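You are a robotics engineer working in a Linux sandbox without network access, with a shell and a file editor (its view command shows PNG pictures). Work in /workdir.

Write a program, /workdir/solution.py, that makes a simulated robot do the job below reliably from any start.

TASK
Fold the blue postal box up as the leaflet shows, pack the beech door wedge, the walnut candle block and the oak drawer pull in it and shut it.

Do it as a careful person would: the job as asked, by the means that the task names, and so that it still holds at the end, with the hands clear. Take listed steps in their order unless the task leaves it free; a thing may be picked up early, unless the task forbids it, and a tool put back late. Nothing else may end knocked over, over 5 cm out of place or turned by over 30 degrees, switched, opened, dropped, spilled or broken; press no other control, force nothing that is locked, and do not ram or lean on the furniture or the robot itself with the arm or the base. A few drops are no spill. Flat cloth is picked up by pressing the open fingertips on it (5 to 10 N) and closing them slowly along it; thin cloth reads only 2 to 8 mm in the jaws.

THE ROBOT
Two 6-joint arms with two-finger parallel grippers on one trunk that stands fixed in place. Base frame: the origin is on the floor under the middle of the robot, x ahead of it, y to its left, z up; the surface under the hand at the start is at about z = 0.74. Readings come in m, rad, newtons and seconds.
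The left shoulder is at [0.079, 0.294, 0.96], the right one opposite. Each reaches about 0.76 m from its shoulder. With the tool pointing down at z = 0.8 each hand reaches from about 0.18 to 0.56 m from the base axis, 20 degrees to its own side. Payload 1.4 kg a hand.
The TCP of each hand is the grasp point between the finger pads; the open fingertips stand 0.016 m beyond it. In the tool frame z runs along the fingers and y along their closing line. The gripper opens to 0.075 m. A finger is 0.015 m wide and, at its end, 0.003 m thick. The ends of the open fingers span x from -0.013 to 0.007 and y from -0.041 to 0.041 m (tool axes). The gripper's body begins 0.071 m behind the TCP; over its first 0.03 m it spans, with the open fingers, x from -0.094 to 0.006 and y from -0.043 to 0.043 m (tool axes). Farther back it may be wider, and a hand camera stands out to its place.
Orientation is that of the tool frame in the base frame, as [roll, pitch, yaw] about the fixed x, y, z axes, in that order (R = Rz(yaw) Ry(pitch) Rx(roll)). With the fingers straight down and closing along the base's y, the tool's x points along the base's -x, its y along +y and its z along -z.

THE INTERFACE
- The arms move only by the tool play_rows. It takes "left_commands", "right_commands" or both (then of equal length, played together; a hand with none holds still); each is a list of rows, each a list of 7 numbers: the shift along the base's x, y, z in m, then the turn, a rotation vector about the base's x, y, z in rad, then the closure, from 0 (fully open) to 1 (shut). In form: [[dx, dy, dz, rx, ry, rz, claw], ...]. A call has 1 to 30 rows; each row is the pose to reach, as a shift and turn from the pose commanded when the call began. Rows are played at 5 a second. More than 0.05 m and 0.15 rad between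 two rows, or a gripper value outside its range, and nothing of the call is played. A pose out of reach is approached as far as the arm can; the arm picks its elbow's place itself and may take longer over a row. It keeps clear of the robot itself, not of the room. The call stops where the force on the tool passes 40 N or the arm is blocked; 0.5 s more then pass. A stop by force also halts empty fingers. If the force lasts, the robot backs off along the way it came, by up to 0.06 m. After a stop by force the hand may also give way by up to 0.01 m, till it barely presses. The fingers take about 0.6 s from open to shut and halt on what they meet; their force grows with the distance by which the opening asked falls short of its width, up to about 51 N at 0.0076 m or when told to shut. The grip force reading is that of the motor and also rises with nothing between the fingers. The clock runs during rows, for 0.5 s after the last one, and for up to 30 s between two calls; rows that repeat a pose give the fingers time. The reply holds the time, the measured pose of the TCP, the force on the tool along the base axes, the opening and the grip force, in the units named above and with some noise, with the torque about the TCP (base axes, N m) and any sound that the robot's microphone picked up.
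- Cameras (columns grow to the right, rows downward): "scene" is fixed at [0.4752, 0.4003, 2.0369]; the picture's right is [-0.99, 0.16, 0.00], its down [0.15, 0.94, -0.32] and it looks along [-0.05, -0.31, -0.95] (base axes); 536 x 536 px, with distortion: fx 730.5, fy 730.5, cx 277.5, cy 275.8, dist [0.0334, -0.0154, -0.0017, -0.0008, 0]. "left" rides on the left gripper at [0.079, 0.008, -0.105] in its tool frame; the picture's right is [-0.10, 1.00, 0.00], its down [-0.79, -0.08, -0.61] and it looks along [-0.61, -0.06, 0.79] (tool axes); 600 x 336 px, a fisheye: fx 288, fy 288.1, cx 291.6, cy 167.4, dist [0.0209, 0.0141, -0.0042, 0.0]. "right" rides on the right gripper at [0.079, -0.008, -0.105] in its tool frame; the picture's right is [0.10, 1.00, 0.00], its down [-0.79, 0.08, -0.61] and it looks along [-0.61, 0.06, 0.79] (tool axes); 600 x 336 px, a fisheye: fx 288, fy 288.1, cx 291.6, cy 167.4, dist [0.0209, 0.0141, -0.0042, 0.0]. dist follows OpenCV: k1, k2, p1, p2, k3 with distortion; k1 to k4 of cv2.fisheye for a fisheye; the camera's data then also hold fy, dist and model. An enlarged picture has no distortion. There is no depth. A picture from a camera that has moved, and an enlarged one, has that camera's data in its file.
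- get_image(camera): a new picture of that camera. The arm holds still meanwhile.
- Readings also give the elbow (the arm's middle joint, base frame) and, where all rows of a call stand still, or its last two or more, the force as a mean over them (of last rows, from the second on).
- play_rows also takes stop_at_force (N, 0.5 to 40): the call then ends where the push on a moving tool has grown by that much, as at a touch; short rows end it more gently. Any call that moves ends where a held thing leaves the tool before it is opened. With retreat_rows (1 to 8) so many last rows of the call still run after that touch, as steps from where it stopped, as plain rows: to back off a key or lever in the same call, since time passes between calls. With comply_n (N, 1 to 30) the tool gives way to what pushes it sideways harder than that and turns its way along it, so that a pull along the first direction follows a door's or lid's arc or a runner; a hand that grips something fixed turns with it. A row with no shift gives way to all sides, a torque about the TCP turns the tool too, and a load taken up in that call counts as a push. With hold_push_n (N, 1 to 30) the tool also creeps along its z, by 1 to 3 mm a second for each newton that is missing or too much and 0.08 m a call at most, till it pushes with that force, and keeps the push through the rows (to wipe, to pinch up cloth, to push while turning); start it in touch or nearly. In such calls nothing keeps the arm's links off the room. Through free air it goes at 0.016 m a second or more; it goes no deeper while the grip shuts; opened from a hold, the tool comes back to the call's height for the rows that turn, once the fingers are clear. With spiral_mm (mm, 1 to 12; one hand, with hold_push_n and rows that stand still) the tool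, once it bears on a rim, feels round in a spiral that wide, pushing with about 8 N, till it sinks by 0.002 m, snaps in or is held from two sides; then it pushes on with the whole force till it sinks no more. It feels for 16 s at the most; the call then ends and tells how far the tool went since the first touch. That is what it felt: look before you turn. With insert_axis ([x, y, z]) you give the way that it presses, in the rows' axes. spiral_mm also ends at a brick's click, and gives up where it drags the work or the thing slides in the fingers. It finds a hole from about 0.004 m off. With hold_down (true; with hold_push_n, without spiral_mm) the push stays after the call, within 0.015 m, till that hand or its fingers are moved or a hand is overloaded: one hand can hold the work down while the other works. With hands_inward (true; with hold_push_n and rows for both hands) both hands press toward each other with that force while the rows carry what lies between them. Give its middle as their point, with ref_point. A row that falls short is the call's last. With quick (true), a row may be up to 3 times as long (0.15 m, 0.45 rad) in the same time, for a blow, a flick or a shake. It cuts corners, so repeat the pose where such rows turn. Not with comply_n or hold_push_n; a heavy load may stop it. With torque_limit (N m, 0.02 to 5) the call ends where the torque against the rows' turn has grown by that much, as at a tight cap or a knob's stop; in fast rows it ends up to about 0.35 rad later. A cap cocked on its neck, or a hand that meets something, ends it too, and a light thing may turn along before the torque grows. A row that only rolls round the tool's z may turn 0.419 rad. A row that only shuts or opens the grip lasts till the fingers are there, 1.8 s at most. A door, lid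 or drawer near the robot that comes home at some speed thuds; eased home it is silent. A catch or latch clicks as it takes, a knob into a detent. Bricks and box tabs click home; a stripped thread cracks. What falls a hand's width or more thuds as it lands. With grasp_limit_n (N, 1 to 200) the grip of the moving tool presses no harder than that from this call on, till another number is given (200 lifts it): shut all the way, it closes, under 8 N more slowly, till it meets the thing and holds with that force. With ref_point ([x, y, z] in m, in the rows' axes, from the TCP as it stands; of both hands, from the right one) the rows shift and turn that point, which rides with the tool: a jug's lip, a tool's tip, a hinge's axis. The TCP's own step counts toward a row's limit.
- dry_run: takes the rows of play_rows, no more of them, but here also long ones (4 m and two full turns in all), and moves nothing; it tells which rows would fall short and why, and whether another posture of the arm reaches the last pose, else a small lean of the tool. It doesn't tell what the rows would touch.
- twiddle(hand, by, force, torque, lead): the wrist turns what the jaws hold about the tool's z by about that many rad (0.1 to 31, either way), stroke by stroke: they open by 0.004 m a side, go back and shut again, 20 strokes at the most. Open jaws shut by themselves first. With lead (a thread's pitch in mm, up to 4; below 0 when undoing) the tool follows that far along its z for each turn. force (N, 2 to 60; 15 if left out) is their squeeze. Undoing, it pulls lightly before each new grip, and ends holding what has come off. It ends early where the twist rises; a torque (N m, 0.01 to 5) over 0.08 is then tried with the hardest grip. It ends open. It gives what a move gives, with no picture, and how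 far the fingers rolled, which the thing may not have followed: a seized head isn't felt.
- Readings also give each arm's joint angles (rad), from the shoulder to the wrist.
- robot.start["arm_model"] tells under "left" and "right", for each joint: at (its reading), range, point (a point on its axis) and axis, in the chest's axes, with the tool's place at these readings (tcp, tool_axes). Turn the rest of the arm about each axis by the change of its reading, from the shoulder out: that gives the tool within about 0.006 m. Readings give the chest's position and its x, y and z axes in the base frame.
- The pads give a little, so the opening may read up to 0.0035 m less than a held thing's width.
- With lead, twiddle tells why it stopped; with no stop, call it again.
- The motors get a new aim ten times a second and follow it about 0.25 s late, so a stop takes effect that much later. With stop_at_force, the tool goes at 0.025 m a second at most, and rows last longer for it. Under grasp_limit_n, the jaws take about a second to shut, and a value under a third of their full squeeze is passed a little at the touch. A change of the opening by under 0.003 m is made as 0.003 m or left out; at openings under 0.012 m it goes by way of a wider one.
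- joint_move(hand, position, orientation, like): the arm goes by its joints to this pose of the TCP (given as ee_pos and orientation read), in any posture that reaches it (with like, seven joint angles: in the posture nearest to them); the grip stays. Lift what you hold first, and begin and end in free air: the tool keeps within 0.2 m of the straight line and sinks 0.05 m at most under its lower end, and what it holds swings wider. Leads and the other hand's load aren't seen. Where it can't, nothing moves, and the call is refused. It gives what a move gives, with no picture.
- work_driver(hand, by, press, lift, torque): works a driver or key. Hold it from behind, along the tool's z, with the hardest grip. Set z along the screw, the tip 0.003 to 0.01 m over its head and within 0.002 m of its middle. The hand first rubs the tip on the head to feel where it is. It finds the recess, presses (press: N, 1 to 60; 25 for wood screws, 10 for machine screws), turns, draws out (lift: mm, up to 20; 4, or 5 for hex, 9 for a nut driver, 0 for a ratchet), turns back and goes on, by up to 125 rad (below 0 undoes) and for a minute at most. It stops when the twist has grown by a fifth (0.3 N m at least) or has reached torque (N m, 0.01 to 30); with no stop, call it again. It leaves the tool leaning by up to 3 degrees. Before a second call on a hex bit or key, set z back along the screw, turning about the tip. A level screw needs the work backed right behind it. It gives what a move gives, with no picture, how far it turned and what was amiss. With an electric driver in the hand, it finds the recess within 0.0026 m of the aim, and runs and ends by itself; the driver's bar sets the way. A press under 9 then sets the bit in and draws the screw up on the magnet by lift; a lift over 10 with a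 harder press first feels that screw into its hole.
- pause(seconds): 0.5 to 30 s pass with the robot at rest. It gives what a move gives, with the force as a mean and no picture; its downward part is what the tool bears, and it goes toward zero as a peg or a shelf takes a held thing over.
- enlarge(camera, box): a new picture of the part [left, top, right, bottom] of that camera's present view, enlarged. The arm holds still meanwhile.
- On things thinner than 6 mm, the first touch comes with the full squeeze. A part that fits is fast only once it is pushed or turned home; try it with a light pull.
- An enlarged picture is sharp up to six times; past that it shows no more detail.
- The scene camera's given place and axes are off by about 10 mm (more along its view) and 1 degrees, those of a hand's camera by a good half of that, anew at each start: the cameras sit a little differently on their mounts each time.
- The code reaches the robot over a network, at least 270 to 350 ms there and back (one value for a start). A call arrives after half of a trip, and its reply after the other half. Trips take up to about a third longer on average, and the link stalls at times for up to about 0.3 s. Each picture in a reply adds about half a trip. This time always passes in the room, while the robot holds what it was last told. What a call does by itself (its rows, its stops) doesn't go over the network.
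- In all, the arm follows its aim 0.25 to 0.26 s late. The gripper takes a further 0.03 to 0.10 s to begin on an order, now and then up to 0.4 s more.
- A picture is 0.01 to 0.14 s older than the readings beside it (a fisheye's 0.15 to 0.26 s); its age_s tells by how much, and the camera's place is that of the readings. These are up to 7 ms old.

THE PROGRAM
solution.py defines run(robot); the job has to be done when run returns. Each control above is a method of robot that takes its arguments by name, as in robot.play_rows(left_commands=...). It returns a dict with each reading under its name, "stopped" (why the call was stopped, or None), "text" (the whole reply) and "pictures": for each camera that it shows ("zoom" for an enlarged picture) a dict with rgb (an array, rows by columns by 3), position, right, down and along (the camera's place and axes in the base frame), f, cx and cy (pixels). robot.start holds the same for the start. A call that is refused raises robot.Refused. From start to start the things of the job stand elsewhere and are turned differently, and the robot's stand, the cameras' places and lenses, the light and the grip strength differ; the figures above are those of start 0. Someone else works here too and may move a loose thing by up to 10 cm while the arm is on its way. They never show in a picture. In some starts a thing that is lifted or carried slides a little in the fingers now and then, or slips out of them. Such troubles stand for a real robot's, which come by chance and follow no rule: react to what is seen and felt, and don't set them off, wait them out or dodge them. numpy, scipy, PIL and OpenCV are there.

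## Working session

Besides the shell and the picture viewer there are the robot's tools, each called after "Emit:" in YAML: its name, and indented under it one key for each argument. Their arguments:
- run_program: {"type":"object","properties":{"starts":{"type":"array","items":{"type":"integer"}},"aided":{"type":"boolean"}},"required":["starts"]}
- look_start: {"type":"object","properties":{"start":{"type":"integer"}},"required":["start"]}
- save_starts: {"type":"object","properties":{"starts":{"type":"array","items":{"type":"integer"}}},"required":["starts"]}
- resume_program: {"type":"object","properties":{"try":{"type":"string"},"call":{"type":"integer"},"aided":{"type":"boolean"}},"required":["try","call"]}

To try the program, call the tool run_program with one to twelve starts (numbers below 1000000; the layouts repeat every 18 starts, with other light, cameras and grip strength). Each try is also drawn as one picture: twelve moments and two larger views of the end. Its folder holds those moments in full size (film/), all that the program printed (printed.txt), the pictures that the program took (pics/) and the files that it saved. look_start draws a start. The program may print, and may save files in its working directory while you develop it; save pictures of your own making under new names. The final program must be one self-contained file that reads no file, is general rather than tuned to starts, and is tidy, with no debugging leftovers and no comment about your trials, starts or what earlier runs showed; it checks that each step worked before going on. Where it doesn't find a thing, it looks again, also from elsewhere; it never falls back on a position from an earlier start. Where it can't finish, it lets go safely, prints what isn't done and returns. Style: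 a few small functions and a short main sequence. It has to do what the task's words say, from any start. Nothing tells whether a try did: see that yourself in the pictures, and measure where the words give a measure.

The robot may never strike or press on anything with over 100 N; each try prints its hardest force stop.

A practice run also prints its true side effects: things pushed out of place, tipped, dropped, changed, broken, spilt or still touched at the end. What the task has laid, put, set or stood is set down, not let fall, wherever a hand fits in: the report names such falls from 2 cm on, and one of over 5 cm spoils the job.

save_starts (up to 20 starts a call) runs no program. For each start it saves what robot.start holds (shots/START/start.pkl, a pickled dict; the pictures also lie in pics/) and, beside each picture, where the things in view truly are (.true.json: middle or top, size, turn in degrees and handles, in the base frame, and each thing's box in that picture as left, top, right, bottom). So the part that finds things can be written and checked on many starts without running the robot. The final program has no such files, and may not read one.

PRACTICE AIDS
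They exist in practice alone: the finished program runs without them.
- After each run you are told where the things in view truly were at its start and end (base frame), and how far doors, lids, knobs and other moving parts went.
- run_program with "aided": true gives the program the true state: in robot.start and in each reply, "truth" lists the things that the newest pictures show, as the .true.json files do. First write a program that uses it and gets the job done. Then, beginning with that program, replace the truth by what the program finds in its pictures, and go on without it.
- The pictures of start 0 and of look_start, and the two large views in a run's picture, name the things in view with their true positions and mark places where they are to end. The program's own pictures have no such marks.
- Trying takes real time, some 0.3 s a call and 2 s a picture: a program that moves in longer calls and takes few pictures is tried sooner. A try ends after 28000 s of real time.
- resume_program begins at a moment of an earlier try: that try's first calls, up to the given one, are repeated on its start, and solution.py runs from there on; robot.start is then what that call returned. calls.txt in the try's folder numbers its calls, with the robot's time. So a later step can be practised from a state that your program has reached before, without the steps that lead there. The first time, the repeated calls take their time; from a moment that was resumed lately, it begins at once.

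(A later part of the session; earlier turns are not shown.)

```bash
cd /workdir; cat src/i_bench.py; cat src/dev.py; cat my/off.py; cat my/r.sh; cat b.sh
```

```text
# ---------------------------------------------------------------- the bench

HOME = np.array([0.4, 0.0])      # where the middle of the blank is best worked on


def grown(block, by):
    return block[0], block[1] - by, block[2] + by


def item_block(name, T):
    return T, SIZES[name] * np.array([-0.5, -0.5, 0]), SIZES[name] * np.array([0.5, 0.5, 1])


class Bench:
    """The hands, and what is known of the things before them."""

    def __init__(self, robot):
        self.hands = Hands(robot)
        self.scene = np.eye(4)           # takes the scene camera's given pose to its true one
        self.box, self.guesses = Box(flat_pose(*TABLE_MIDDLE)), []      # guesses: angles that the next look may find
        self.locked = {}                 # angles of the creases that the folded walls hold fast
        self.bends = Counter()           # how often each panel was bent all the way
        self.items, self.packed = {}, {}                                # poses on the table, and in the box
        self.leaflet, self.table, self.mirrors = [], None, [1, -1]
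        self.margin = 0.03               # round all things, for as long as the arms' errors aren't known
        self.rng, self.whim = np.random.default_rng(0), 0.001           # whim: how much chance has to say in a plan

    def things(self, but=None):
        blocks = self.leaflet + [item_block(name, T) for name, T in self.items.items() if name != but]
        return [CHEST, COLUMN] + [grown(block, self.margin) for block in blocks]

    def contents(self):
        return [item_block(name, self.box.T @ T) for name, T in self.packed.items()]

    def scene_view(self, points=None, doubt=(0.003, 0.001)):
        """The scene camera's view, enlarged round some points if they are given."""
        picture = self.hands.robot.start["pictures"]["scene"]
        size = np.array(picture["rgb"].shape[1::-1])
        if points is None:
            picture = self.hands.picture("scene")
        else:
            pixels = project(picture, self.scene @ camera_pose(picture), points)
            half = np.clip(np.ptp(pixels, axis=0).max() / 2 + 12, 45, size.min() / 2)
            middle = np.clip((pixels.min(0) + pixels.max(0)) / 2, half, size - half)
            picture = self.hands.enlarged(np.r_[middle - half, middle + half])
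        return View(picture, self.scene @ camera_pose(picture), doubt)

    def hand_view(self, arm):
        self.hands.restate(arm)
        return View(self.hands.picture(arm.side), arm.camera(), (0.0007, 0.003))

    def expect(self, name, likely, low, high):
        """Tells the next look at what angle a crease is likely to rest, and between which ones for sure."""
        self.box.angles[name] = likely
        self.guesses = [{name: angle} for angle in np.arange(max(low, 0), high, 0.002 / min(depth(name) * len(family(name)), 0.12))]

    def look(self, arm=None):
        """Finds the box's place and angles anew, above all as a hand in free air sees them; gives how far it has moved."""
        views = [self.hand_view(arm)] if arm else []
        views.append(self.scene_view(apply(self.box.T, self.box.corners())))
        box, share = track(views, self.box, self.guesses, self.locked)
        if share < 0.45:
            views.append(self.scene_view())
            rough = find_box(views, self.box, place_of(self.box.T), [0.15, 0.15, rad(48)])
            box, share = max([(box, share)] + [track(views, rough, self.guesses, self.locked) for _ in [rough] if rough], key=lambda found: found[1])
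        if share < 0.2:
            raise Failed("the box isn't to be seen")
        moved = np.abs(apply(inv(self.box.T) @ box.T, self.box.corners()) - self.box.corners()).max()
        self.box, self.guesses = box, []
        return moved

    def travel(self, poses, widths=None):
        """Takes hands through free air to poses, or to joint angles."""
        goals = {arm: arm.solve(T)[0] if np.ndim(T) == 2 else T for arm, T in poses.items()}
        self.hands.swing(route(self.hands.arms, goals, widths or {}, self.things(), self.box.blocks(), self.rng), widths)

    def stand_by(self):
        self.travel({arm: standby(arm) for arm in self.hands.arms})

    def let_go(self):
        """Takes both hands back from whatever they touch, and out of the way."""
        for arm in self.hands.arms:
            if arm.tip()[2, 3] < TABLE + 0.12:
                self.hands.grip(arm, arm.width + 0.012, grasp_limit_n=200)
                with suppress(Failed):
                    self.hands.withdraw(arm, HOVER)
        self.stand_by()

    def plan_at(self, T, task):
        """The best plan for a task with the box standing at T."""
        return choose(self.hands.arms, Box(T, self.box.angles), self.things(), self.table, task)

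    def free_ways(self, starts, ends, slack=0.001):
        """Whether the box can slide in a straight line from each of some places (x, y, yaw) to the other."""
        edges = apply(flat_pose(*np.linspace(starts, ends, 9).T), self.box.edges())
        clear = np.array([gaps((edges, 0.01), [grown(block, -0.01 * (X + Y))]).min(-1) for block in self.things()])
        return (clear >= np.minimum(clear[..., :1], [0] + [0.015] * 7 + [0.025]) - slack).all((0, -1))

    def places(self):
        """Where the box can slide to, what speaks against each place, and the first stop on the way there."""
        here = place_of(self.box.T)
        spots = np.r_[HOME, here[2]] + grid([0.14, 0.27, rad(72)], [0.02, 0.03, rad(12)])
        spots = spots[inside(self.table, apply(flat_pose(*spots.T), self.box.corners(["floor"]))).min(-1) > 0]
        spots = spots[gaps((apply(flat_pose(*spots.T), self.box.corners()), 0), self.things()).min(-1) > 0.015]
        direct = self.free_ways(here, spots)
        stops, ways = spots.copy(), np.where(direct, np.linalg.norm((spots - here) * [1, 1, 0.2], axis=1), np.inf)
        for k in self.rng.permutation(np.flatnonzero(direct))[:12]:
            onward = 0.15 + ways[k] + np.linalg.norm((spots - spots[k]) * [1, 1, 0.2], axis=1)
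            better = np.flatnonzero(onward < ways)
            better = better[self.free_ways(spots[k], spots[better])]
            stops[better], ways[better] = spots[k], onward[better]
        T, stops, ways = (values[ways < np.inf] for values in (flat_pose(*spots.T), flat_pose(*stops.T), ways))
        astray = np.linalg.norm(apply(T, [0.04 * Y])[:, 0, :2] - HOME, axis=1) + 0.2 * np.abs(T[:, 0, 1])
        return T, 0.025 * (ways + astray - astray.min(initial=1)), stops

    def better_place(self, task, room, enough):
        """Where the box is worth sliding next for a task that has so much room now, or None."""
        places, costs, stops = self.places()
        best = min(room + 0.003, enough) - 0.02 * (room < 0), None
        hope = np.minimum(hopes(self.hands.arms, places, self.table, task.works), 0.014) - costs
        for k in np.argsort(-hope)[:50]:
            if hope[k] < best[0] + 0.002:
                break
            there = self.plan_at(places[k], task).room
            if there > room + 0.002 and min(there, 0.014) - costs[k] > best[0]:
                best = min(there, 0.014) - costs[k], stops[k]
        return best[1]

    def plan(self, task):
        """The best plan for a task, if need be after the box is slid to a better place."""
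        task = task._replace(works=[work._replace(cost=work.cost + self.rng.uniform(0, self.whim)) for work in task.works])
        plan = self.plan_at(self.box.T, task)
        for enough in np.minimum(task.enough, [1, 0.001, 0.001, 0.001]):
            log("plan", task.moving[:1], plan.room, describe(plan))
            if plan.room >= enough or (place := self.better_place(task, plan.room, enough)) is None:
                break
            slide(self, place)
            plan = self.plan_at(self.box.T, task)
        if plan.room < -0.006:
            raise Failed("the hands have no room")
        return plan

    def begin(self, plan, gap=0):
        """Brings the working hand to its start, and has the other one press the card down or keep away."""
        arm, other, first = plan.arm, self.hands.other(plan.arm), plan.work.strokes[0]
        aside = standby(other) if plan.hold is None else backed(self.box.T @ plan.hold, HOVER)
        self.travel({arm: self.box.T @ first.poses[0], other: aside}, {arm: first.widths[0], other: gap})
        if self.look(arm) > 0.03:
            raise Failed("the box has been moved")
        if plan.hold is not None:
            down = self.box.T @ plan.hold
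            self.hands.line(other, [raised(backed(down, 0.004), 0.005), down, down, down], 0.06, push=np.outer([0, -1, -5, -10], Z))

    def do(self, arm, s, **options):
        """Makes a stroke; one that ends in free air is taken to its end even after a stop."""
        poses = self.box.T @ s.poses
        reply = self.hands.line(arm, poses, s.speed, s.widths, wrench(s.pushes, self.box.T[:3, :3]), **options)
        if reply["stopped"] and not s.pushes[-1].any():
            self.hands.line(arm, [arm.tip(), poses[-1]], s.speed, s.widths[-1], **options)

    def do_both(self, strokes):
        """Takes both hands at once to the ends of their strokes."""
        self.hands.together({arm: (self.box.T @ s.poses[-1], s.widths[-1], wrench(s.pushes[-1], self.box.T[:3, :3]))
                             for arm, s in strokes.items()})

    def place(self, arm, name, side=0):
        """Where a hand's fingertips are in the frame of a crease: their middle, or the inner (-1) or outer (1) one."""
        T = inv(self.box.T @ self.box.crease(name)) @ arm.tip()
        return T[:3, 3] + side * T[:3, 1] * np.sign(T[0, 1]) * arm.width / 2 - corner_drop(T[:3, :3]) * Z

    def end(self, plan):
        """Has the holding hand let go, and looks at what has come of the work."""
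        if plan.hold is not None:
            self.hands.withdraw(self.hands.other(plan.arm), HOVER)
        self.look(plan.arm)


def box_grips(bench):
    """Ways to take the box along, by a wall or by pressing on its floor: the fingertips' pose, opening and push."""
    box, grips = bench.box, []
    turns = [upright(yaw) @ about(1, pitch) for yaw in (np.pi / 2, -np.pi / 2) for pitch in rad([0, 25, -25])]
    for wall in ("side+", "side-"):
        if box.angles[wall] > rad(70):
            grips += [(box.crease(wall) @ pose(R, arc(0.033, box.angles[wall], along)[0]), 0.028, 0, wall)
                      for R in turns for along in (0, 0.04, -0.04)]
    if not grips:
        grips = [(pose(about(2, yaw) @ R, [u, v, CARD + corner_drop(R)]), 0.06, 13, "floor")
                 for R in turns for yaw in rad([0, 45, 90, 135]) for u, v in ((0, 0), (0.04, 0), (-0.04, 0), (0, 0.04))]
    return [(T, width, press) for T, width, press, held in grips
            if gaps(hand_balls(width, box.T @ T), box.blocks(set(PANELS) - {held}) + bench.contents()).min() > 0.001]


def slide(bench, goal):
    """Slides the box to another place, unless a look shows that something has got in the way."""
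    def way():
        return inv(bench.box.T) @ between(bench.box.T, goal, np.linspace(0, 1, 7))
    review(bench)
    here, works = place_of(bench.box.T), []
    if not bench.free_ways(here, here + wrap(place_of(goal) - here), 0.005):
        return
    for grip, width, press in box_grips(bench):
        poses = np.array([raised(grip, 0.05), *(way() @ grip), raised(way()[-1] @ grip, 0.05)])
        works.append(Work([Stroke(poses, np.full(9, width), wrench(np.outer([0] + [-press] * 7 + [0], Z)), 0.08)],
                          None, None, 0.002 * abs(grip[2, 0]), (grip, width, press)))
    plan = bench.plan(Task(works, NAMES, enough=-1))
    hands, arm, (grip, width, press) = bench.hands, plan.arm, plan.work.how
    bench.begin(plan)
    poses = bench.box.T @ way() @ grip
    hands.line(arm, [raised(poses[0], 0.005), poses[0], poses[0]], 0.07, push=np.outer([0, 0.2, 1], -press * Z))
    if not press:
        hands.grip(arm, 0, grasp_limit_n=15)
    bench.box.T = goal
    hands.line(arm, poses, 0.07, push=press * (0.25 * unit(poses[-1, :3, 3] - poses[0, :3, 3] + 0.01 * Z) - Z))
    hands.grip(arm, width, grasp_limit_n=200)
    hands.withdraw(arm, 0.05)
    bench.look(arm)


# ---------------------------------------------------------------- DEV
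import pickle, time, os, traceback
np.set_printoptions(precision=3, suppress=True, linewidth=220)
_DEV = dict(calls=0, t=0.0, truth={}, last=None, G=None, seen=set(), help=False, dump=True, notes=True, t0=time.time())
def log(*a):
    line = f"[{_DEV['calls']} {_DEV['t']:.0f}s] " + " ".join(f"{x:.3f}" if isinstance(x, float) else str(x) for x in a)
    with open("log.txt", "a") as f: f.write(line + "\n")
_NAMES = {'right side':'side+','left side':'side-','right front ear':'front ear+','left front ear':'front ear-','right back ear':'back ear+','left back ear':'back ear-',
 'front wall':'front','wall top':'rim','inner wall':'inner','back wall':'back','lid':'lid','lid flap':'flap','right lid wing':'wing+','left lid wing':'wing-'}
class Spy:
    def __init__(s, robot):
        s.r = robot; s.start = robot.start; s.Refused = robot.Refused; s.note(robot.start)
    def note(s, r):
        _DEV['t'] = r.get('t', _DEV['t']); _DEV['last'] = {k: v for k, v in r.items() if k != 'pictures'}
        _DEV['seen'] = set()
        for t in r.get('truth') or []:
            n = t['name'].replace('blue postal box ', ''); n = _NAMES.get(n, n); _DEV['truth'][n] = t; _DEV['seen'].add(n)
    def __getattr__(s, n):
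        def f(**k):
            if _DEV['t'] - _DEV.get('step_t', 0) > 750: raise RuntimeError('dev cap')
            try: r = getattr(s.r, n)(**k)
            except s.Refused as e: _DEV['calls'] += 1; log('REFUSED', n, e); raise
            _DEV['calls'] += 1; s.note(r)
            ex = [l for l in r['text'].split('\n') if not l.startswith(('left', 'right', 't:', 'taken', 'chest', 'stops so')) or 'short' in l]
            if any(ex) and n not in ('enlarge', 'get_image'): log('TEXT', ex)
            if n == 'joint_move': log('joint_move', k['hand'])
            return r
        return f
def tr(*names):
    T = _DEV['truth']; b = T.get('blue postal box')
    if not b: return ''
    now = {n: round(T[n]['now'], 1 if n in ('rim', 'inner') and T['inner']['now'] > 95 else None) for n in PANELS if n in T and 'inner' in T or n in T and n != 'rim'}; now['box'] = (*np.round(np.array(b['centre'][:2])*1e3).astype(int).tolist(), b['yaw'], b['tilt'])
    old = _DEV.get('told', {}) if not names else {}; _DEV['told'] = now
    return " ".join(f"{n.replace(' ear','E')}={v}{'' if n in _DEV['seen'] or n == 'box' else '?'}" for n, v in now.items() if v != old.get(n, 0))
def true_box():
    T = _DEV['truth']; b = T['blue postal box']
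    ang = {n: rad(T[n]['now']) for n in PANELS if n in T}
    x0 = np.r_[b['centre'][:2], rad(b['yaw'])]
    m = Box(np.eye(4), ang); P = [np.zeros(2)]; Q = [b['centre'][:2]]
    for n in PANELS:
        if n in T and n in _DEV['seen'] and 'pivot' in T[n] and n[:4] != 'wing' and 'ear' not in n and abs(m.crease(n)[2,3]) < .003:
            P.append(m.crease(n)[:2, 3]); Q.append(T[n]['pivot'][:2])
    P = np.c_[np.array(P), np.zeros(len(P))]
    x = least_squares(lambda x: np.r_[(apply(flat_pose(*x), P)[:, :2] - Q).ravel(), (x[2]-x0[2])*.05], x0).x
    return Box(flat_pose(*x), ang)
def true_items():
    G = np.eye(4) if _DEV['G'] is None else _DEV['G']
    return {n.split()[0]: G @ flat_pose(*t['centre'][:2], rad(t['yaw'])) for n, t in _DEV['truth'].items() if n.split()[0] in SIZES}
def keep(name, B):
    r = B.hands.robot; B.hands.robot = None
    pickle.dump((_DEV, B, {c: r.start['pictures'][c] for c in r.start['pictures']}), open(f"ck_{name}.pkl", "wb")); B.hands.robot = r
    log("CHECKPOINT", name, "call", _DEV['calls'], 'real %.0f' % (time.time() - _DEV['t0']), tr(1))
class _U(pickle.Unpickler):
    def find_class(s, m, n):
        return globals()[n] if n in globals() and isinstance(globals()[n], type) and not m.startswith(('numpy', 'scipy')) else super().find_class(m, n)
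def load(path, robot):
    d, B, pics = _U(open(path, "rb")).load(); _DEV.update({k: v for k, v in d.items() if k not in ('help', 'dump', 'notes', 't0')})
    for a in B.hands.arms: a.error = np.vstack([a.error, np.zeros((6 - len(a.error), 6))])
    B.bends = getattr(B, 'bends', Counter())
    B.locked = getattr(B, 'locked', ROLLED if B.box.angles['inner'] > 1.4 else {})
    B.hands.robot = Spy(robot); B.hands.robot.start = dict(robot.start, pictures=pics)
    return B
def publish():
    import sys, types
    m = types.ModuleType(Arm.__module__); m.__dict__.update(globals()); sys.modules[Arm.__module__] = m
def describe(plan):
    if plan.arm is None: return ''
    d=lambda T: "p%s cam %.0f lean %.0f to %.0f" % (np.round(T[:3,3]*1e3), np.degrees(azimuth(T[:3,0])), np.degrees(np.arccos(-T[2,2])), np.degrees(azimuth(-T[:3,2])))
    return plan.arm.side + ' ' + d(plan.work.strokes[0].poses[0]) + ('' if plan.hold is None else ' HOLD ' + d(plan.hold))
def _note(B, arm, s):
    p = apply(inv(B.box.T), arm.tip()[:3, 3])
    F = inv(B.box.T) @ arm.tip(arm.q - .12 * (arm.aim - arm.q), arm.way)
    if _DEV['notes']: log('  at', np.round(p*1e3).astype(int), 'off', np.round((p - s.poses[-1][:3, 3])*1e3).astype(int), 'flex', np.round((F[:3, 3] - s.poses[-1][:3, 3])*1e3).astype(int),
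        np.round(np.degrees(turn_of(F[:3, :3] @ s.poses[-1][:3, :3].T))).astype(int), 'F', np.round(arm.force @ B.box.T[:3, :3]).astype(int), 'w%.0f' % (arm.width*1e3), tr())
_do, _both, _look, _track, _fit_item, _slide, _calibrate = Bench.do, Bench.do_both, Bench.look, track, fit_item, slide, calibrate
def do_(B, arm, s, **k):
    r = _do(B, arm, s, **k); _note(B, arm, s); return r
def both_(B, strokes):
    _both(B, strokes)
    for arm, s in strokes.items(): _note(B, arm, s)
def raw(v): return (v.picture, v.T, v.doubt)
def truth_now():
    if 'blue postal box' not in _DEV['truth'] or _DEV['G'] is None: return None
    b = true_box(); return Box(_DEV['G'] @ b.T, b.angles)
def track(views, box, guesses, locked):
    t = time.process_time(); r = _track(views, box, guesses, locked)
    _DEV['tracked'] = ([raw(v) for v in views], box, guesses, r, time.process_time() - t); return r
def look_(B, arm=None):
    _DEV['seen_any'] = set(); prior = B.box
    try: moved = _look(B, arm)
    finally:
        T = truth_now(); views, box, guesses, (got, share), secs = _DEV.pop('tracked')
        if _DEV['dump']: pickle.dump((views, box, guesses, T, _DEV['seen'], got, share), open('look_%04d.pkl' % _DEV['calls'], 'wb'))
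    if T is None:
        log('look share %.2f moved %.0f' % (share, moved*1e3), ' '.join('%s=%.0f' % (n.replace(' ear','E'), np.degrees(a)) for n, a in B.box.angles.items() if abs(a - _DEV.get('shown', {}).get(n, 0)) > rad(2))); _DEV['shown'] = dict(B.box.angles)
        return moved
    e = place_of(inv(T.T) @ B.box.T); bad = {n: np.degrees(B.box.angles[n] - T.angles[n]) for n in NAMES[1:] if n in _DEV['seen']}
    far = np.abs(e * [1, 1, .1]).max() > .005 or any(abs(v) > (20 if n in ('rim', 'inner') else 8) for n, v in bad.items())
    log('LOOK' if far else 'look', 'share %.2f %.1fs moved %.0f err %.1f %.1f %.1f' % (share, secs, moved*1e3, e[0]*1e3, e[1]*1e3, np.degrees(e[2])),
        ' '.join('%s%+.0f' % (n.replace(' ear','E')+':', v) for n, v in bad.items() if abs(v) > (8 if n in ('rim', 'inner') else 2.5)), '|', tr())
    if far and _DEV['help']:
        B.box = Box(T.T, B.box.angles | {n: T.angles[n] for n in bad})
        moved = np.abs(apply(inv(prior.T) @ T.T, prior.corners()) - prior.corners()).max()
    return moved
def fit_item(views, name, middle, span, taken=(), trust=0):
    r = _fit_item(views, name, middle, span, taken, trust); T = true_items().get(name)
    if _DEV['G'] is not None and (len(views) > 1 or views[0].picture['f'] > 1000):
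        if _DEV['dump']: pickle.dump(([raw(v) for v in views], name, middle, span, taken, T, r), open('item_%04d.pkl' % _DEV['calls'], 'wb'))
        if T is not None: log('   item err', name, np.round(place_of(inv(T) @ r[0]) * [1e3, 1e3, 57.3]), [(t['centre'][2], t.get('tilt')) for n, t in _DEV['truth'].items() if n.startswith(name)])
    return r
_fit_arms = fit_arms
def fit_arms(tours, blank):
    if _DEV['dump']: pickle.dump((tours, blank), open('tours_%04d.pkl' % _DEV['calls'], 'wb'))
    return _fit_arms(tours, blank)
def slide(B, goal):
    log('SLIDE from', place_of(B.box.T) * [1, 1, 57.3], 'to', place_of(goal) * [1, 1, 57.3]); _DEV['slides'] = _DEV.get('slides', 0) + 1
    _slide(B, goal); log('slid', place_of(inv(goal) @ B.box.T) * [1e3, 1e3, 57.3])
Bench.do, Bench.do_both, Bench.look = do_, both_, look_
_print = print
def print(*a): log('PRINT', *a)
def steps(B, first, last=99):
    for k, (what, step) in list(enumerate(STEPS))[first:last + 1]:
        log('STEP', k, what); _DEV['step_t'] = _DEV['t']
        if not attempt(B, step): log('FAILED', what); return False
        if k == 0 and 'blue postal box' in _DEV['truth']:
            _DEV['G'] = B.box.T @ inv(true_box().T); log('G', place_of(inv(true_box().T) @ B.box.T) * [1e3, 1e3, 57.3], {n: np.round(place_of(inv(true_items().get(n, T)) @ T) * [1e3, 1e3, 57.3]) for n, T in B.items.items()})
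        keep(str(k), B)
    if last > 10: B.let_go(); B.hands.picture('scene'); log('DONE', tr(1))
    return True
def auto(robot, more=99, last=99):
    import glob, re
    if robot.start['t'] < 1: return steps(Bench(Spy(robot)), 0, min(more - 1, last))
    for f in sorted(glob.glob('/workdir/runs/*/log.txt'))[::-1]:
        for t, k in re.findall(r' (\d+)s\] CHECKPOINT (\d+)', open(f).read()):
            if abs(int(t) - robot.start['t']) < 3:
                path = f.replace('log.txt', 'ck_%s.pkl' % k); B = _U(open(path, 'rb')).load()[1]
                if all(np.abs(np.array(robot.start[a.side + '_joint angles'])[JOINTS] - a.q).max() < .01 for a in B.hands.arms):
                    B = load(path, robot); log('RESUMED', path); return steps(B, int(k) + 1, min(int(k) + more, last))
    log('no checkpoint')
def run(robot):
    publish()
    try: main(robot)
    except Exception: log(traceback.format_exc()); _print(traceback.format_exc()[-400:])
def why(arm, T, width, push, things, panels):
    q, margin = arm.solve(T); aim = q + arm.strain(q, push)
    balls, aimed = arm_balls(arm, q, width), arm_balls(arm, aim, width)
    lim = np.minimum(q - arm.range[:, 0], arm.range[:, 1] - q)
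    parts = dict(joint=(np.minimum.reduce([margin, arm.margin(aim), 2.25 - q[..., 2]]) - .03) / 10, card=np.minimum(gaps(balls, panels), over_table(balls))[..., TIPS:].min(-1) + .004,
        things=gaps(balls, things).min(-1) - .008, chest=gaps(aimed, [CHEST]).min(-1) - .008, give=(0.135 - np.linalg.norm(aimed[0][..., 0, :] - balls[0][..., 0, :], axis=-1)) / 2)
    k = min(parts, key=lambda k: parts[k].min()); i = parts[k].argmin()
    return '%s %.0f@%d%s' % (k, parts[k].min() * 1e3, i, ' j%d' % (lim[i].argmin() + 1 if lim[i].min() < .2 else 0) if k == 'joint' else '')
def whys(B, task, T=None, top=6):
    box = Box(B.box.T if T is None else T, B.box.angles); poses, widths, pushes = joined(task.works); out = []
    for arm in B.hands.arms:
        for k, w in enumerate(task.works):
            out.append((why(arm, box.T @ poses[k], widths[k], wrench(pushes[k], box.T[:3, :3]), B.things(), box.blocks(set(PANELS) - set(task.moving))), arm.side[0], k))
    return sorted(out, key=lambda o: -float(o[0].split()[1].split('@')[0]))[:top]
"""offline: exec the sources, then a snippet"""
import os,sys,numpy as np
os.makedirs('/tmp/mock',exist_ok=True); os.chdir('/tmp/mock')
import glob
src=''.join(open(f).read() for f in sorted(glob.glob('/workdir/src/[a-z]_*.py')))+open('/workdir/src/dev.py').read()+open('/workdir/my/vv.py').read()+open('/workdir/my/mock.py').read()+open('/workdir/my/lk.py').read()
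open('/tmp/mock/all.py','w').write(src)
G={'__name__':'<run_path>'}; exec(compile(src,'/tmp/mock/all.py','exec'),G)
G['print']=print; G['log']=lambda *a:print(*[('%.3f'%x if isinstance(x,float) else x) for x in a]); G['publish']()
exec(compile(open('/workdir/'+sys.argv[1]).read() if len(sys.argv)>1 else sys.stdin.read(),'snip','exec'),G)
#!/bin/bash
# usage: r.sh run step [nlines] [skip] : terse log of a step
awk -v k="STEP $2" -v n=${3:-30} -v s=${4:-0} 'index($0,k){f=1} f && !/route|joint_move| bend |STEP/{if(++c>s) print; if(c>=n) exit}' /workdir/runs/$1/log.txt | sed -e 's/np.float64//g; s/array//g; s/  */ /g; s/\[ /[/g; s/ [0-9]*s\]/]/; s/\.0, 0)/)/; s/flex \[[^]]*\] \[[^]]*\] //; s/the force on the tool passed its limit at/force/; s/(the readings.*//; s/share //; s/frontE/fE/g; s/backE/bE/g; s/ HOLD.*//' | cut -c1-${5:-120}
#!/bin/bash
# usage: b.sh 'python statement(s) for main(robot)' [extra file]
cd /workdir; cat src/[a-z]_*.py src/dev.py $2 > solution.py; printf 'def main(robot):\n    %s\n' "$1" >> solution.py
python3 -c "
import runpy; runpy.run_path('solution.py')" && python3 -m pyflakes solution.py 2>/dev/null | grep -v "redefinition\|imported but" | head
```

```bash
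cd /workdir; for s in 39 42 46 48 49 50 52 53 55 56; do echo "== $s"; my/r.sh 084_start$s 10 12 0 130; done; ls runs/084_start58 | head -80 | tr '\n' ' '; ls runs/084_start58/film
```

```text
== 39
[495] plan ['back'] 0.018 right p[-0. 283. 116.] cam 0 lean 31 to 90
[498] look 0.74 0.1s moved 2 err 2.1 -0.4 -0.0 | 
[500] at [1 177 166] off [1 -7 3] F [-1 0 -4] w0 back=60 lid=2
[501] at [2 74 190] off [2 -6 2] F [10 2 -2] w0 back=89 lid=6
[502] at [1 51 148] off [1 -2 -1] F [-1 2 4] w29 back=90 lid=23
[503] at [0 62 95] off [0 -1 6] F [0 -1 5] w73 lid=40 bE-=90
[504] at [-1 64 85] off [-1 -2 7] F [0 -2 4] w73 lid=43
[505] at [-1 62 72] off [-1 -3 8] F [0 0 5] w73 lid=52
[506] at [0 57 65] off [0 -6 7] F [2 0 4] w73 lid=59
[508] at [1 -126 72] off [1 1 0] F [0 -1 -4] w0 lid=61 box=(441, -1, -177)
[509] at [1 -105 69] off [1 0 0] F [7 -4 0] w0 lid=68 box=(441, 4, -177)
[509] at [0 48 58] off [0 -4 5] F [8 4 3] w73 
== 42
[613] plan ['back'] 0.002 right p[-0. 283. 116.] cam 0 lean 31 to 90
[613] SLIDE from [0.341 -0.117 174.026] to [0.4 0.03 174.026]
[614] plan ['floor'] 0.020 left p[86. -40. 84.] cam -90 lean 0 to -180
[617] look 0.52 0.1s moved 3 err 0.3 0.9 -0.2 | 
[624] look 0.61 0.1s moved 1 err -1.2 1.2 0.1 back:-3 | back=39 box=(407, 34, 174)
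[624] slid [-0.2 0.142 0.157]
[624] plan ['back'] 0.018 right p[-0. 283. 116.] cam 0 lean 31 to 90
[628] look 0.76 0.2s moved 2 err -2.8 0.2 0.1 | 
[630] at [-1 179 166] off [-1 -4 2] F [-1 1 -4] w0 back=60 lid=2
[631] at [0 76 189] off [0 -3 0] F [8 5 -2] w0 back=88 lid=6
[632] at [1 55 147] off [1 2 -1] F [-2 1 3] w29 back=90 lid=21
[633] at [1 60 94] off [1 -3 6] F [0 0 5] w73 lid=41 bE-=90
== 46
[446] plan ['back'] 0.016 right p[-30. 285. 114.] cam 0 lean 31 to 90
[449] look 0.62 0.1s moved 4 err 2.1 3.8 0.2 flap:-6 | 
[451] at [-29 171 170] off [1 -6 3] F [-7 4 0] w0 rim=80.0 inner=99.1 lid=2
[452] at [-28 74 191] off [2 -4 3] F [-6 3 2] w0 back=88 lid=6
[453] at [-29 52 148] off [1 0 1] F [-1 3 3] w29 back=90 lid=21
[454] at [-28 62 93] off [2 -2 4] F [-1 -1 4] w73 lid=40 bE-=90
[455] at [-28 63 84] off [2 -3 5] F [-1 -1 6] w73 lid=43
[456] at [-28 63 71] off [2 -4 6] F [0 -1 6] w73 lid=52
[457] at [-28 59 65] off [2 -5 6] F [-1 2 5] w73 lid=58
[459] at [1 -126 69] off [1 0 -2] F [9 -4 -1] w0 rim=80.6 inner=98.5 lid=59 box=(360, -157, 167)
[460] at [1 -106 68] off [1 0 -1] F [10 -5 0] w0 lid=66 box=(361, -152, 168)
[460] at [-28 50 58] off [2 -2 3] F [1 2 4] w73 
== 48
[559] plan ['back'] -0.000 right p[0. 301. 92.] cam -8 lean 34 to 63
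[559] SLIDE from [0.478 -0.21 178.139] to [0.46 -0.15 178.139]
[560] plan ['floor'] 0.020 right p[86. 40. 84.] cam 90 lean 0 to -180
[563] LOOK 0.55 0.1s moved 2 err -1.2 -1.0 -0.3 back:-8 lid:+3 wing+:+5 | 
[570] look 0.55 0.1s moved 3 err -0.7 -0.0 -0.2 back:-8 lid:+3 wing+:+5 | box=(461, -155, 178)
[570] slid [0.298 2.693 0.083]
[570] plan ['back'] 0.016 right p[0. 301. 92.] cam -8 lean 34 to 63
[573] LOOK 0.49 0.1s moved 6 err 1.0 -5.1 0.3 back:-7 lid:+3 flap:+6 wing+:+4 | 
[575] at [2 188 161] off [2 -8 3] F [-8 5 0] w0 back=58 lid=2 box=(460, -155, 178)
[576] at [2 80 191] off [2 -5 1] F [-9 3 2] w0 back=89 lid=6 box=(461, -155, 178)
[577] at [2 51 155] off [2 -2 2] F [0 2 5] w26 back=90 lid=14 box=(461, -133, 176)
[578] at [-1 63 97] off [-1 0 6] F [1 0 5] w73 lid=29 box=(462, -132, 177)
== 49
[730] plan ['back'] -1 
[730] SLIDE from [0.395 -0.09 -131.355] to [0.4 0.03 -179.359]
[731] plan ['floor'] 0.019 left p[-87. -40. 84.] cam -90 lean 25 to -90
[734] look 0.53 0.1s moved 2 err 0.3 -0.2 0.0 | 
[741] look 0.59 0.1s moved 8 err -0.3 0.3 0.0 | side-=90 box=(399, 27, -178)
[741] slid [-2.467 4.606 1.173]
[741] plan ['back'] 0.016 right p[0. 295. 102.] cam -8 lean 34 to 63
[744] look 0.84 0.1s moved 1 err 0.2 -0.2 -0.0 | 
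[746] at [-1 188 163] off [-1 -5 4] F [0 1 -3] w0 inner=98.6 lid=2 side-=89
[747] at [1 79 192] off [1 -5 2] F [7 4 -2] w0 rim=80.5 back=87 lid=6
[748] at [1 54 150] off [1 2 -3] F [-1 3 3] w27 back=90 lid=21 flap=49
[749] at [-2 61 95] off [-2 -2 5] F [-1 0 4] w73 lid=42 bE+=90 bE-=90
== 50
[579] plan ['back'] 0.015 left p[0. 299. 96.] cam 163 lean 42 to 42
[583] look 0.71 0.1s moved 1 err -0.3 -0.1 0.1 | 
[585] at [1 196 160] off [1 -5 4] F [-6 6 0] w0 rim=81.8 inner=97.4 lid=2 fE-=91
[586] at [-1 82 194] off [-1 -5 3] F [-8 9 -3] w0 rim=83.0 inner=96.1 lid=6
[587] at [-2 52 156] off [-2 -1 0] F [2 1 3] w25 rim=83.7 inner=95.5 lid=21
[588] at [0 64 96] off [0 1 5] F [0 0 5] w73 rim=84 inner=95 back=90 lid=39 bE-=90
[589] at [1 64 88] off [1 -1 7] F [-1 -2 4] w73 lid=43
[590] at [1 64 74] off [1 -2 8] F [0 0 4] w73 lid=51
[591] at [1 61 68] off [1 -1 7] F [-5 9 4] w73 lid=58
[593] at [-1 -126 71] off [-1 0 0] F [5 -5 -2] w0 rim=85 inner=94 lid=59 fE-=90
[594] at [-1 -105 69] off [-1 0 0] F [5 -5 -2] w0 lid=65 box=(326, -195, 13)
[594] at [0 49 62] off [0 -3 5] F [-8 11 3] w73 
== 52
[561] plan ['back'] 0.016 right p[0. 285. 115.] cam -8 lean 34 to 63
[564] LOOK 0.64 0.1s moved 8 err 0.7 -2.7 0.5 wing+:+11 bE+:+3 | 
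[566] at [-1 177 168] off [-1 -6 3] F [-8 5 1] w0 back=61 lid=2 bE+=88
[567] at [2 75 190] off [2 -5 1] F [-9 3 1] w0 back=89 lid=6 bE+=90
[568] at [3 51 150] off [3 -2 0] F [-1 1 5] w28 rim=80.5 back=90 lid=24 box=(450, -124, -179)
[569] at [-1 62 95] off [-1 -1 5] F [0 0 4] w73 rim=80.4 lid=42
[570] at [-3 63 86] off [-3 -3 6] F [0 -1 5] w73 lid=46
[571] at [-3 63 73] off [-3 -3 8] F [-1 1 5] w73 lid=53
[572] at [-4 59 67] off [-4 -4 7] F [-1 1 5] w73 lid=60
[574] at [1 -123 72] off [1 3 0] F [9 -5 0] w0 rim=80.5 lid=62 box=(451, -125, -179)
[575] at [0 -104 70] off [0 1 0] F [10 -6 -1] w0 lid=68 box=(450, -118, -179)
[575] at [-2 49 59] off [-2 -3 4] F [-1 2 4] w73 
== 53
[546] plan ['back'] 0.014 right p[30. 288. 112.] cam -8 lean 34 to 63
[549] look 0.68 0.1s moved 3 err -2.3 -2.6 0.1 | 
[551] at [31 177 167] off [1 -9 3] F [-7 6 0] w0 back=61 lid=2
[552] at [32 76 191] off [2 -5 1] F [-6 4 2] w0 back=89 lid=6
[553] at [33 50 151] off [3 -3 1] F [1 2 3] w28 back=90 lid=25
[554] at [30 63 93] off [0 -1 3] F [-1 -1 5] w73 lid=43
[555] at [29 63 84] off [-1 -2 4] F [0 0 5] w73 lid=47
[556] at [29 62 73] off [-1 -4 6] F [0 0 5] w73 lid=54
[557] at [29 60 67] off [-1 -4 6] F [1 3 4] w73 lid=58
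[559] at [26 -127 72] off [1 -1 -1] F [10 -8 1] w0 rim=80.3 inner=98.8 lid=60 box=(449, -150, -170)
[560] at [24 -108 71] off [-1 -2 0] F [11 -9 0] w0 lid=68 wing+=93 box=(448, -143, -171)
[560] at [30 49 59] off [0 -3 3] F [1 2 4] w73 
== 55
[470] plan ['back'] -0.002 right p[0. 287. 114.] cam -17 lean 42 to 42
[470] SLIDE from [0.401 -0.12 -157.635] to [0.4 0. 178.39]
[472] plan ['floor'] 0.019 left p[-87. -40. 84.] cam -90 lean 25 to -90
[475] LOOK 0.60 0.1s moved 5 err 5.4 1.5 0.0 | 
[482] look 0.57 0.1s moved 6 err 1.1 1.6 0.0 | back=38 side-=90 box=(391, 5, -180)
[482] slid [-0.784 1.469 1.212]
[482] plan ['back'] 0.018 right p[0. 287. 111.] cam 0 lean 31 to 90
[485] look 0.62 0.1s moved 3 err -1.6 -0.7 -0.0 | 
[487] at [0 178 166] off [0 -7 4] F [0 0 -4] w0 lid=2
[488] at [3 77 190] off [3 -4 1] F [9 2 -1] w0 inner=99.1 lid=6
[489] at [2 53 148] off [2 1 -1] F [0 3 3] w28 lid=22
[490] at [1 60 95] off [1 -4 6] F [0 0 4] w73 back=90 lid=41
== 56
[567] plan ['back'] 0.017 right p[-30. 288. 110.] cam 0 lean 31 to 90
[570] look 0.67 0.1s moved 4 err 2.8 0.6 -0.2 bE-:+3 | 
[572] at [-30 182 165] off [0 -5 3] F [-7 3 -1] w0 inner=98.9 lid=2
[573] at [-30 76 190] off [0 -5 1] F [-7 2 0] w0 rim=80.2 back=88 lid=6
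[574] at [-30 52 150] off [0 0 0] F [-1 3 4] w28 back=91 lid=22
[575] at [-29 61 93] off [1 -3 4] F [0 -1 5] w73 back=90 lid=41
[576] at [-29 62 84] off [1 -4 5] F [0 0 5] w73 lid=44
[577] at [-30 61 71] off [0 -6 6] F [0 -1 5] w73 lid=52
[578] at [-29 59 66] off [1 -7 7] F [-1 1 5] w73 lid=57
[580] at [0 -127 71] off [0 0 -1] F [7 -5 1] w0 rim=80.3 inner=98.8 lid=59 box=(361, -124, 176)
[581] at [1 -106 69] off [1 0 -1] F [8 -5 1] w0 lid=67 box=(361, -119, 177)
[581] at [-30 49 58] off [0 -2 4] F [-1 3 4] w73 
calls.txt ck_0.pkl ck_1.pkl ck_2.pkl ck_3.pkl ck_4.pkl ck_5.pkl ck_6.pkl ck_7.pkl ck_8.pkl ck_9.pkl film film.png item_0093.pkl item_0094.pkl item_0095.pkl item_0199.pkl item_0200.pkl item_0201.pkl item_0237.pkl item_0238.pkl item_0239.pkl item_0313.pkl item_0314.pkl item_0315.pkl item_0367.pkl item_0368.pkl item_0369.pkl item_0414.pkl item_0415.pkl item_0416.pkl item_0454.pkl item_0455.pkl item_0456.pkl item_0486.pkl item_0489.pkl item_0503.pkl item_0504.pkl item_0507.pkl item_0521.pkl item_0522.pkl item_0526.pkl item_0540.pkl log.txt look_0055.pkl look_0058.pkl look_0063.pkl look_0068.pkl look_0073.pkl look_0078.pkl look_0083.pkl look_0090.pkl look_0098.pkl look_0105.pkl look_0108.pkl look_0113.pkl look_0118.pkl look_0123.pkl look_0128.pkl look_0133.pkl look_0140.pkl look_0144.pkl look_0155.pkl look_0159.pkl look_0169.pkl look_0173.pkl look_0182.pkl look_0185.pkl look_0196.pkl look_0204.pkl look_0211.pkl look_0214.pkl look_0223.pkl look_0226.pkl look_0235.pkl look_0242.pkl look_0249.pkl look_0252.pkl look_0259.pkl look_0271.pkl 00_0s.png
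01_45s.png
02_109s.png
03_195s.png
04_317s.png
05_504s.png
06_749s.png
07_863s.png
08_1065s.png
09_1251s.png
10_1290s.png
11_1349s.png
```

```bash
cd /workdir; grep "CHECKPOINT 9" runs/084_start58/log.txt runs/084_start48/log.txt runs/084_start47/log.txt | cut -c1-330; sed -n '/STEP 10/,$p' runs/084_start58/log.txt | head -14 | cut -c1-260; sed -n '/STEP 10/,$p' runs/084_start47/log.txt | head -18 | cut -c1-260; my/r.sh 084_start48 10 70 12 150; ls runs/084_start58/pics | tail -60 | tr '\n' ' '; sed -n 541,556p runs/084_start58/calls.txt | cut -c1-200
```

```text
runs/084_start58/log.txt:[540 1202s] CHECKPOINT 9 call 540 real 1715 front=90 rim=80.5 inner=98.6 back=40 flap=52? side+=89 wing+=93 backE+=92 frontE+=90 side-=89 wing-=95? backE-=92 frontE-=90? box=(413, 52, -178.0, 0)
runs/084_start48/log.txt:[559 1230s] CHECKPOINT 9 call 559 real 1748 front=90 rim=83.3 inner=95.8 back=39 flap=52? side+=90 wing+=92 backE+=91 frontE+=90 side-=89 wing-=95? backE-=92 frontE-=90? box=(479, -211, 178.0, 0)
runs/084_start47/log.txt:[867 1920s] CHECKPOINT 9 call 867 real 2728 front=90 rim=80.2 inner=98.9 back=38 flap=48? side+=90 wing+=90 backE+=91 frontE+=90 side-=89 wing-=95? backE-=86 frontE-=90? box=(378, -232, 152.0, 0)
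[540 1202s] STEP 10 shutting the lid
[540 1202s] plan ['back'] 0.018 right p[ -0. 284. 115.] cam 0 lean 31 to 90 HOLD p[ -0. -80.  52.] cam -0 lean 35 to -90
[540 1202s] route 0 1.389 0.000
[543 1206s] look share 0.75 0.1s moved 3 err -0.7 -3.9 0.0  | 
[545 1213s]   at [  1 177 167] off [ 1 -6  3] flex [ 1 -5  1] [-1  0  0] F [ 0  0 -4] w0 back=61 lid=2
[546 1216s]   at [  2  74 190] off [ 2 -6  1] flex [ 2 -6  2] [-1  0  1] F [ 9  4 -2] w0 back=89 lid=6
[547 1218s]   at [  3  51 147] off [ 3 -1 -1] flex [ 2 -1  1] [0 0 0] F [-1  2  4] w29 back=91 lid=11 box=(412, 77, -178.0, 0)
[548 1220s]   at [ 3 68 89] off [3 5 0] flex [3 5 1] [ 1 -1  0] F [0 1 3] w73 lid=20 box=(412, 79, -177.0, 0)
[549 1221s]   at [ 2 72 78] off [ 2  6 -1] flex [2 6 1] [ 1 -1  0] F [-1  0  4] w73 box=(412, 80, -177.0, 0)
[550 1223s]   at [ 1 68 70] off [1 7 1] flex [0 8 3] [ 0  0 -1] F [0 4 6] w73 lid=28
[551 1224s]   at [-1 61 66] off [-1  6  1] flex [0 7 2] [1 0 0] F [6 5 2] w73 lid=39 box=(412, 81, -177.0, 0)
[553 1228s]   at [  -1 -126   72] off [-1  0  0] flex [ 0  0 -1] [0 0 0] F [-1 -2 -4] w0 inner=98.5 lid=38 box=(423, 87, 177.0, 0)
[554 1230s]   at [   0 -107   69] off [ 0 -1  0] flex [ 1 -2  0] [0 0 0] F [ 7 -3  2] w0 lid=39 box=(422, 90, 178.0, 0)
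[554 1230s]   at [-5 52 65] off [-5  1  3] flex [-5  2  4] [0 1 0] F [8 5 3] w73 
[867 1920s] STEP 10 shutting the lid
[867 1920s] plan ['back'] 0.011 right p[ 30. 291. 107.] cam 8 lean 34 to 117 HOLD p[ 25. -80.  53.] cam 9 lean 38 to -65
[867 1920s] route 0.300 4.987 0.000
[870 1928s] look share 0.73 0.1s moved 4 err 0.1 2.9 0.2 flap:+3 | 
[872 1935s]   at [ 33 182 167] off [ 3 -5  4] flex [ 2 -5  4] [-1 -1  0] F [-5  3 -1] w0 rim=84 inner=95 lid=2 box=(379, -233, 152.0, 0)
[873 1938s]   at [ 31  78 192] off [ 1 -4  2] flex [ 1 -3  2] [-1  0  0] F [-6  1  0] w0 rim=85 inner=94 lid=6
[874 1940s]   at [ 30  51 152] off [ 0 -1  1] flex [-1 -1  2] [0 0 0] F [-1  2  3] w28 rim=86 back=90 lid=22
[875 1942s]   at [32 63 94] off [2 0 4] flex [ 2 -1  5] [-1 -1  0] F [ 0 -2  4] w73 inner=93 lid=40 backE-=90
[876 1944s]   at [32 64 84] off [ 2 -1  4] flex [ 2 -2  5] [-1 -1  0] F [0 0 4] w73 lid=44
[877 1945s]   at [32 64 71] off [ 2 -1  4] flex [ 2 -2  5] [-1 -1  0] F [-1  0  5] w73 lid=52
[878 1946s]   at [31 61 66] off [ 1 -1  3] flex [1 0 4] [ 0 -1  0] F [-1  3  3] w73 lid=57
[880 1951s]   at [  31 -141   57] off [  6 -14 -16] flex [  6 -16 -17] [-3 -2  1] F [12 -5 -2] w9 rim=94 inner=87 back=68 lid=30 flap=50? backE+=90 side-=90 backE-=88 box=(404, -183, 154.0, 17)
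[881 1953s]   at [  33 -136   55] off [  8 -31 -16] flex [  8 -34 -17] [-6 -3  2] F [15 -9 -2] w9 inner=86 back=88 backE-=90 box=(403, -185, 155.0, 15)
[881 1953s]   at [30 55 59] off [ 0  3 -1] flex [ 0  5 -1] [0 0 0] F [-1  6  3] w73 
[882 1955s]   at [  34 -127   53] off [  9 -38 -18] flex [ 10 -44 -19] [-7 -4  2] F [ 16 -11  -2] w9 back=90 box=(400, -191, 155.0, 15)
[882 1955s]   at [29 62 57] off [-1 11 -5] flex [ 0 13 -7] [3 0 1] F [ 0  7 -5] w72 
[883 1957s]   at [  34 -121   53] off [  9 -44 -18] flex [ 10 -52 -19] [-8 -4  3] F [ 17 -15  -1] w9 box=(397, -196, 155.0, 15)
[883 1957s]   at [30 69 57] off [  0  17 -10] flex [  0  20 -12] [6 0 1] F [-2  8 -5] w72 
[579] at [-3 65 87] off [-3 -1 7] F [-1 0 5] w73 lid=31
[580] at [-4 62 73] off [-4 -3 9] F [-1 2 6] w73 lid=41
[581] at [-3 59 67] off [-3 -4 8] F [1 1 5] w74 lid=49
[583] at [25 -125 71] off [0 1 0] F [5 -3 0] w0 rim=83.2 inner=95.9 lid=55 box=(463, -139, 179)
[584] at [25 -106 69] off [0 -1 -1] F [11 -7 1] w0 lid=61 box=(463, -132, 178)
[584] at [-4 51 59] off [-4 -1 4] F [0 3 5] w73 
[585] at [24 -90 69] off [-1 0 -1] F [9 -8 0] w0 lid=56 flap=81 box=(463, -130, 178)
[585] at [-5 51 64] off [-5 0 7] F [1 3 -2] w73 
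[586] at [24 -74 68] off [-1 3 -1] F [11 -11 -2] w0 lid=52 flap=103 box=(464, -128, 178)
[586] at [-6 52 66] off [-6 0 9] F [1 4 0] w73 
[587] at [24 -65 65] off [-1 3 -4] F [11 -12 -2] w0 lid=53 flap=116 box=(464, -128, 179)
[587] at [-6 50 65] off [-6 -2 11] F [0 3 7] w73 
[588] at [24 -60 68] off [-1 6 -2] F [12 -12 0] w0 flap=124
[588] at [-6 50 65] off [-6 -2 12] F [2 4 8] w73 
[589] at [24 -62 63] off [-7 4 -2] F [-15 5 -2] w0 lid=56 box=(464, -127, 179)
[589] at [-6 48 62] off [-6 -3 16] F [1 5 10] w73 
[590] at [26 -69 57] off [7 -3 -8] F [14 -13 -1] w0 lid=61 flap=117 box=(465, -127, 178)
[590] at [-7 46 56] off [-7 -6 17] F [2 4 14] w74 
[591] at [24 -73 52] off [-7 -7 -13] F [-14 2 -4] w0 lid=63 flap=116
[591] at [-6 45 53] off [-6 -6 17] F [1 5 16] w74 
[592] at [27 -74 52] off [2 -7 -13] F [13 -13 -3] w0 lid=64 flap=114 box=(465, -127, 179)
[592] at [-5 45 51] off [-5 -7 15] F [0 5 18] w74 
[593] at [-4 53 70] off [-4 1 1] F [0 1 -3] w73 back=82 lid=61 flap=105 bE-=91 box=(465, -128, 178)
[594] at [25 -132 102] off [0 0 1] F [-5 4 -1] w0 back=83 lid=59 flap=72 bE-=90
[595] at [25 -132 70] off [0 -1 -1] F [-1 1 2] w0 
[596] at [24 -105 69] off [-1 0 0] F [11 -6 -1] w0 back=90 lid=61 flap=71
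[596] at [-4 47 61] off [-4 -5 6] F [-1 1 4] w73 
[597] at [22 -88 69] off [-3 1 0] F [8 -8 0] w0 lid=58 flap=90
[597] at [-5 47 63] off [-5 -5 7] F [-4 1 0] w73 
[598] at [22 -72 69] off [-3 5 -1] F [10 -9 -1] w0 lid=56 flap=111
[598] at [-4 48 64] off [-4 -4 9] F [-5 2 1] w73 
[599] at [23 -61 69] off [-2 7 0] F [11 -11 -2] w0 lid=55 flap=124 box=(465, -127, 178)
[599] at [-4 47 64] off [-4 -4 9] F [0 2 7] w73 
[600] at [23 -61 69] off [-2 6 0] F [9 -10 -1] w0 flap=125
[600] at [-4 47 64] off [-4 -4 10] F [1 3 8] w73 
[601] at [23 -64 65] off [-8 3 -1] F [-15 4 -1] w0 lid=58 flap=123 box=(465, -127, 179)
[601] at [-3 47 61] off [-3 -5 14] F [1 4 10] w73 
[602] at [26 -70 57] off [7 -3 -9] F [15 -12 -2] w0 lid=61 flap=117
[602] at [-4 44 56] off [-4 -8 16] F [1 5 13] w74 
[603] at [23 -74 51] off [-8 -8 -15] F [-15 2 -4] w0 lid=65 flap=114
[603] at [-4 44 53] off [-4 -8 16] F [3 5 16] w74 
[604] at [27 -75 50] off [2 -8 -15] F [14 -12 -4] w0 lid=66 flap=113
[604] at [-4 43 52] off [-4 -9 15] F [0 4 18] w74 
[605] at [-2 53 71] off [-2 1 2] F [1 1 -4] w73 back=82 lid=61 flap=103 bE+=90 bE-=89 box=(465, -130, 178)
[606] at [25 -133 100] off [0 -1 -1] F [-10 6 -1] w0 back=83 lid=60 flap=73
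[607] at [27 -133 69] off [2 -2 -2] F [2 -1 2] w0 lid=59
[608] at [25 -104 70] off [0 1 0] F [10 -7 0] w0 back=88 lid=64 bE-=90
[608] at [-2 46 60] off [-2 -6 6] F [0 1 5] w73 
[609] at [25 -85 71] off [0 4 1] F [11 -9 1] w0 back=90 lid=60 flap=94
[609] at [-3 47 63] off [-3 -5 7] F [-1 1 -3] w73 
[610] at [25 -72 70] off [0 4 0] F [10 -10 1] w0 lid=58 flap=111
[610] at [-2 47 63] off [-2 -5 8] F [0 2 -1] w73 
[611] at [25 -62 69] off [0 6 0] F [11 -11 -1] w0 flap=124 box=(465, -129, 178)
[611] at [-3 47 64] off [-3 -4 9] F [-1 2 -1] w73 
[612] at [24 -61 71] off [-1 6 2] F [9 -11 0] w0 inner=96.0 lid=57 box=(466, -129, 178)
[612] at [-3 47 64] off [-3 -5 10] F [4 2 7] w73 
[613] at [25 -64 63] off [-6 3 -2] F [-14 4 -2] w0 back=88 lid=62 flap=121 box=(465, -129, 179)
[613] at [-2 47 61] off [-2 -5 13] F [1 4 9] w73 
591_left.json 591_left.png 592_zoom.json 592_zoom.png 594_right.json 594_right.png 595_zoom.json 595_zoom.png 618_left.json 618_left.png 619_zoom.json 619_zoom.png 620_scene.json 620_scene.png 626_zoom.json 626_zoom.png 627_scene.json 627_scene.png 629_zoom.json 629_zoom.png 630_scene.json 630_scene.png 632_right.json 632_right.png 633_zoom.json 633_zoom.png 634_scene.json 634_scene.png 640_zoom.json 640_zoom.png 642_right.json 642_right.png 643_zoom.json 643_zoom.png 644_scene.json 644_scene.png 650_zoom.json 650_zoom.png 652_right.json 652_right.png 653_zoom.json 653_zoom.png 654_scene.json 654_scene.png 660_zoom.json 660_zoom.png 662_right.json 662_right.png 663_zoom.json 663_zoom.png 664_scene.json 664_scene.png 669_zoom.json 669_zoom.png 672_right.json 672_right.png 673_zoom.json 673_zoom.png 674_scene.json 674_scene.png 541 1206.0 s play_rows
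542 1206.3 s get_image
543 1206.8 s enlarge
544 1210.1 s play_rows
545 1213.1 s play_rows
546 1215.9 s play_rows
547 1217.9 s play_rows
548 1220.0 s play_rows
549 1221.4 s play_rows
550 1222.8 s play_rows
551 1224.2 s play_rows
552 1225.7 s play_rows
553 1228.1 s play_rows
554 1230.1 s play_rows
555 1232.2 s play_rows
556 1234.2 s play_rows
```

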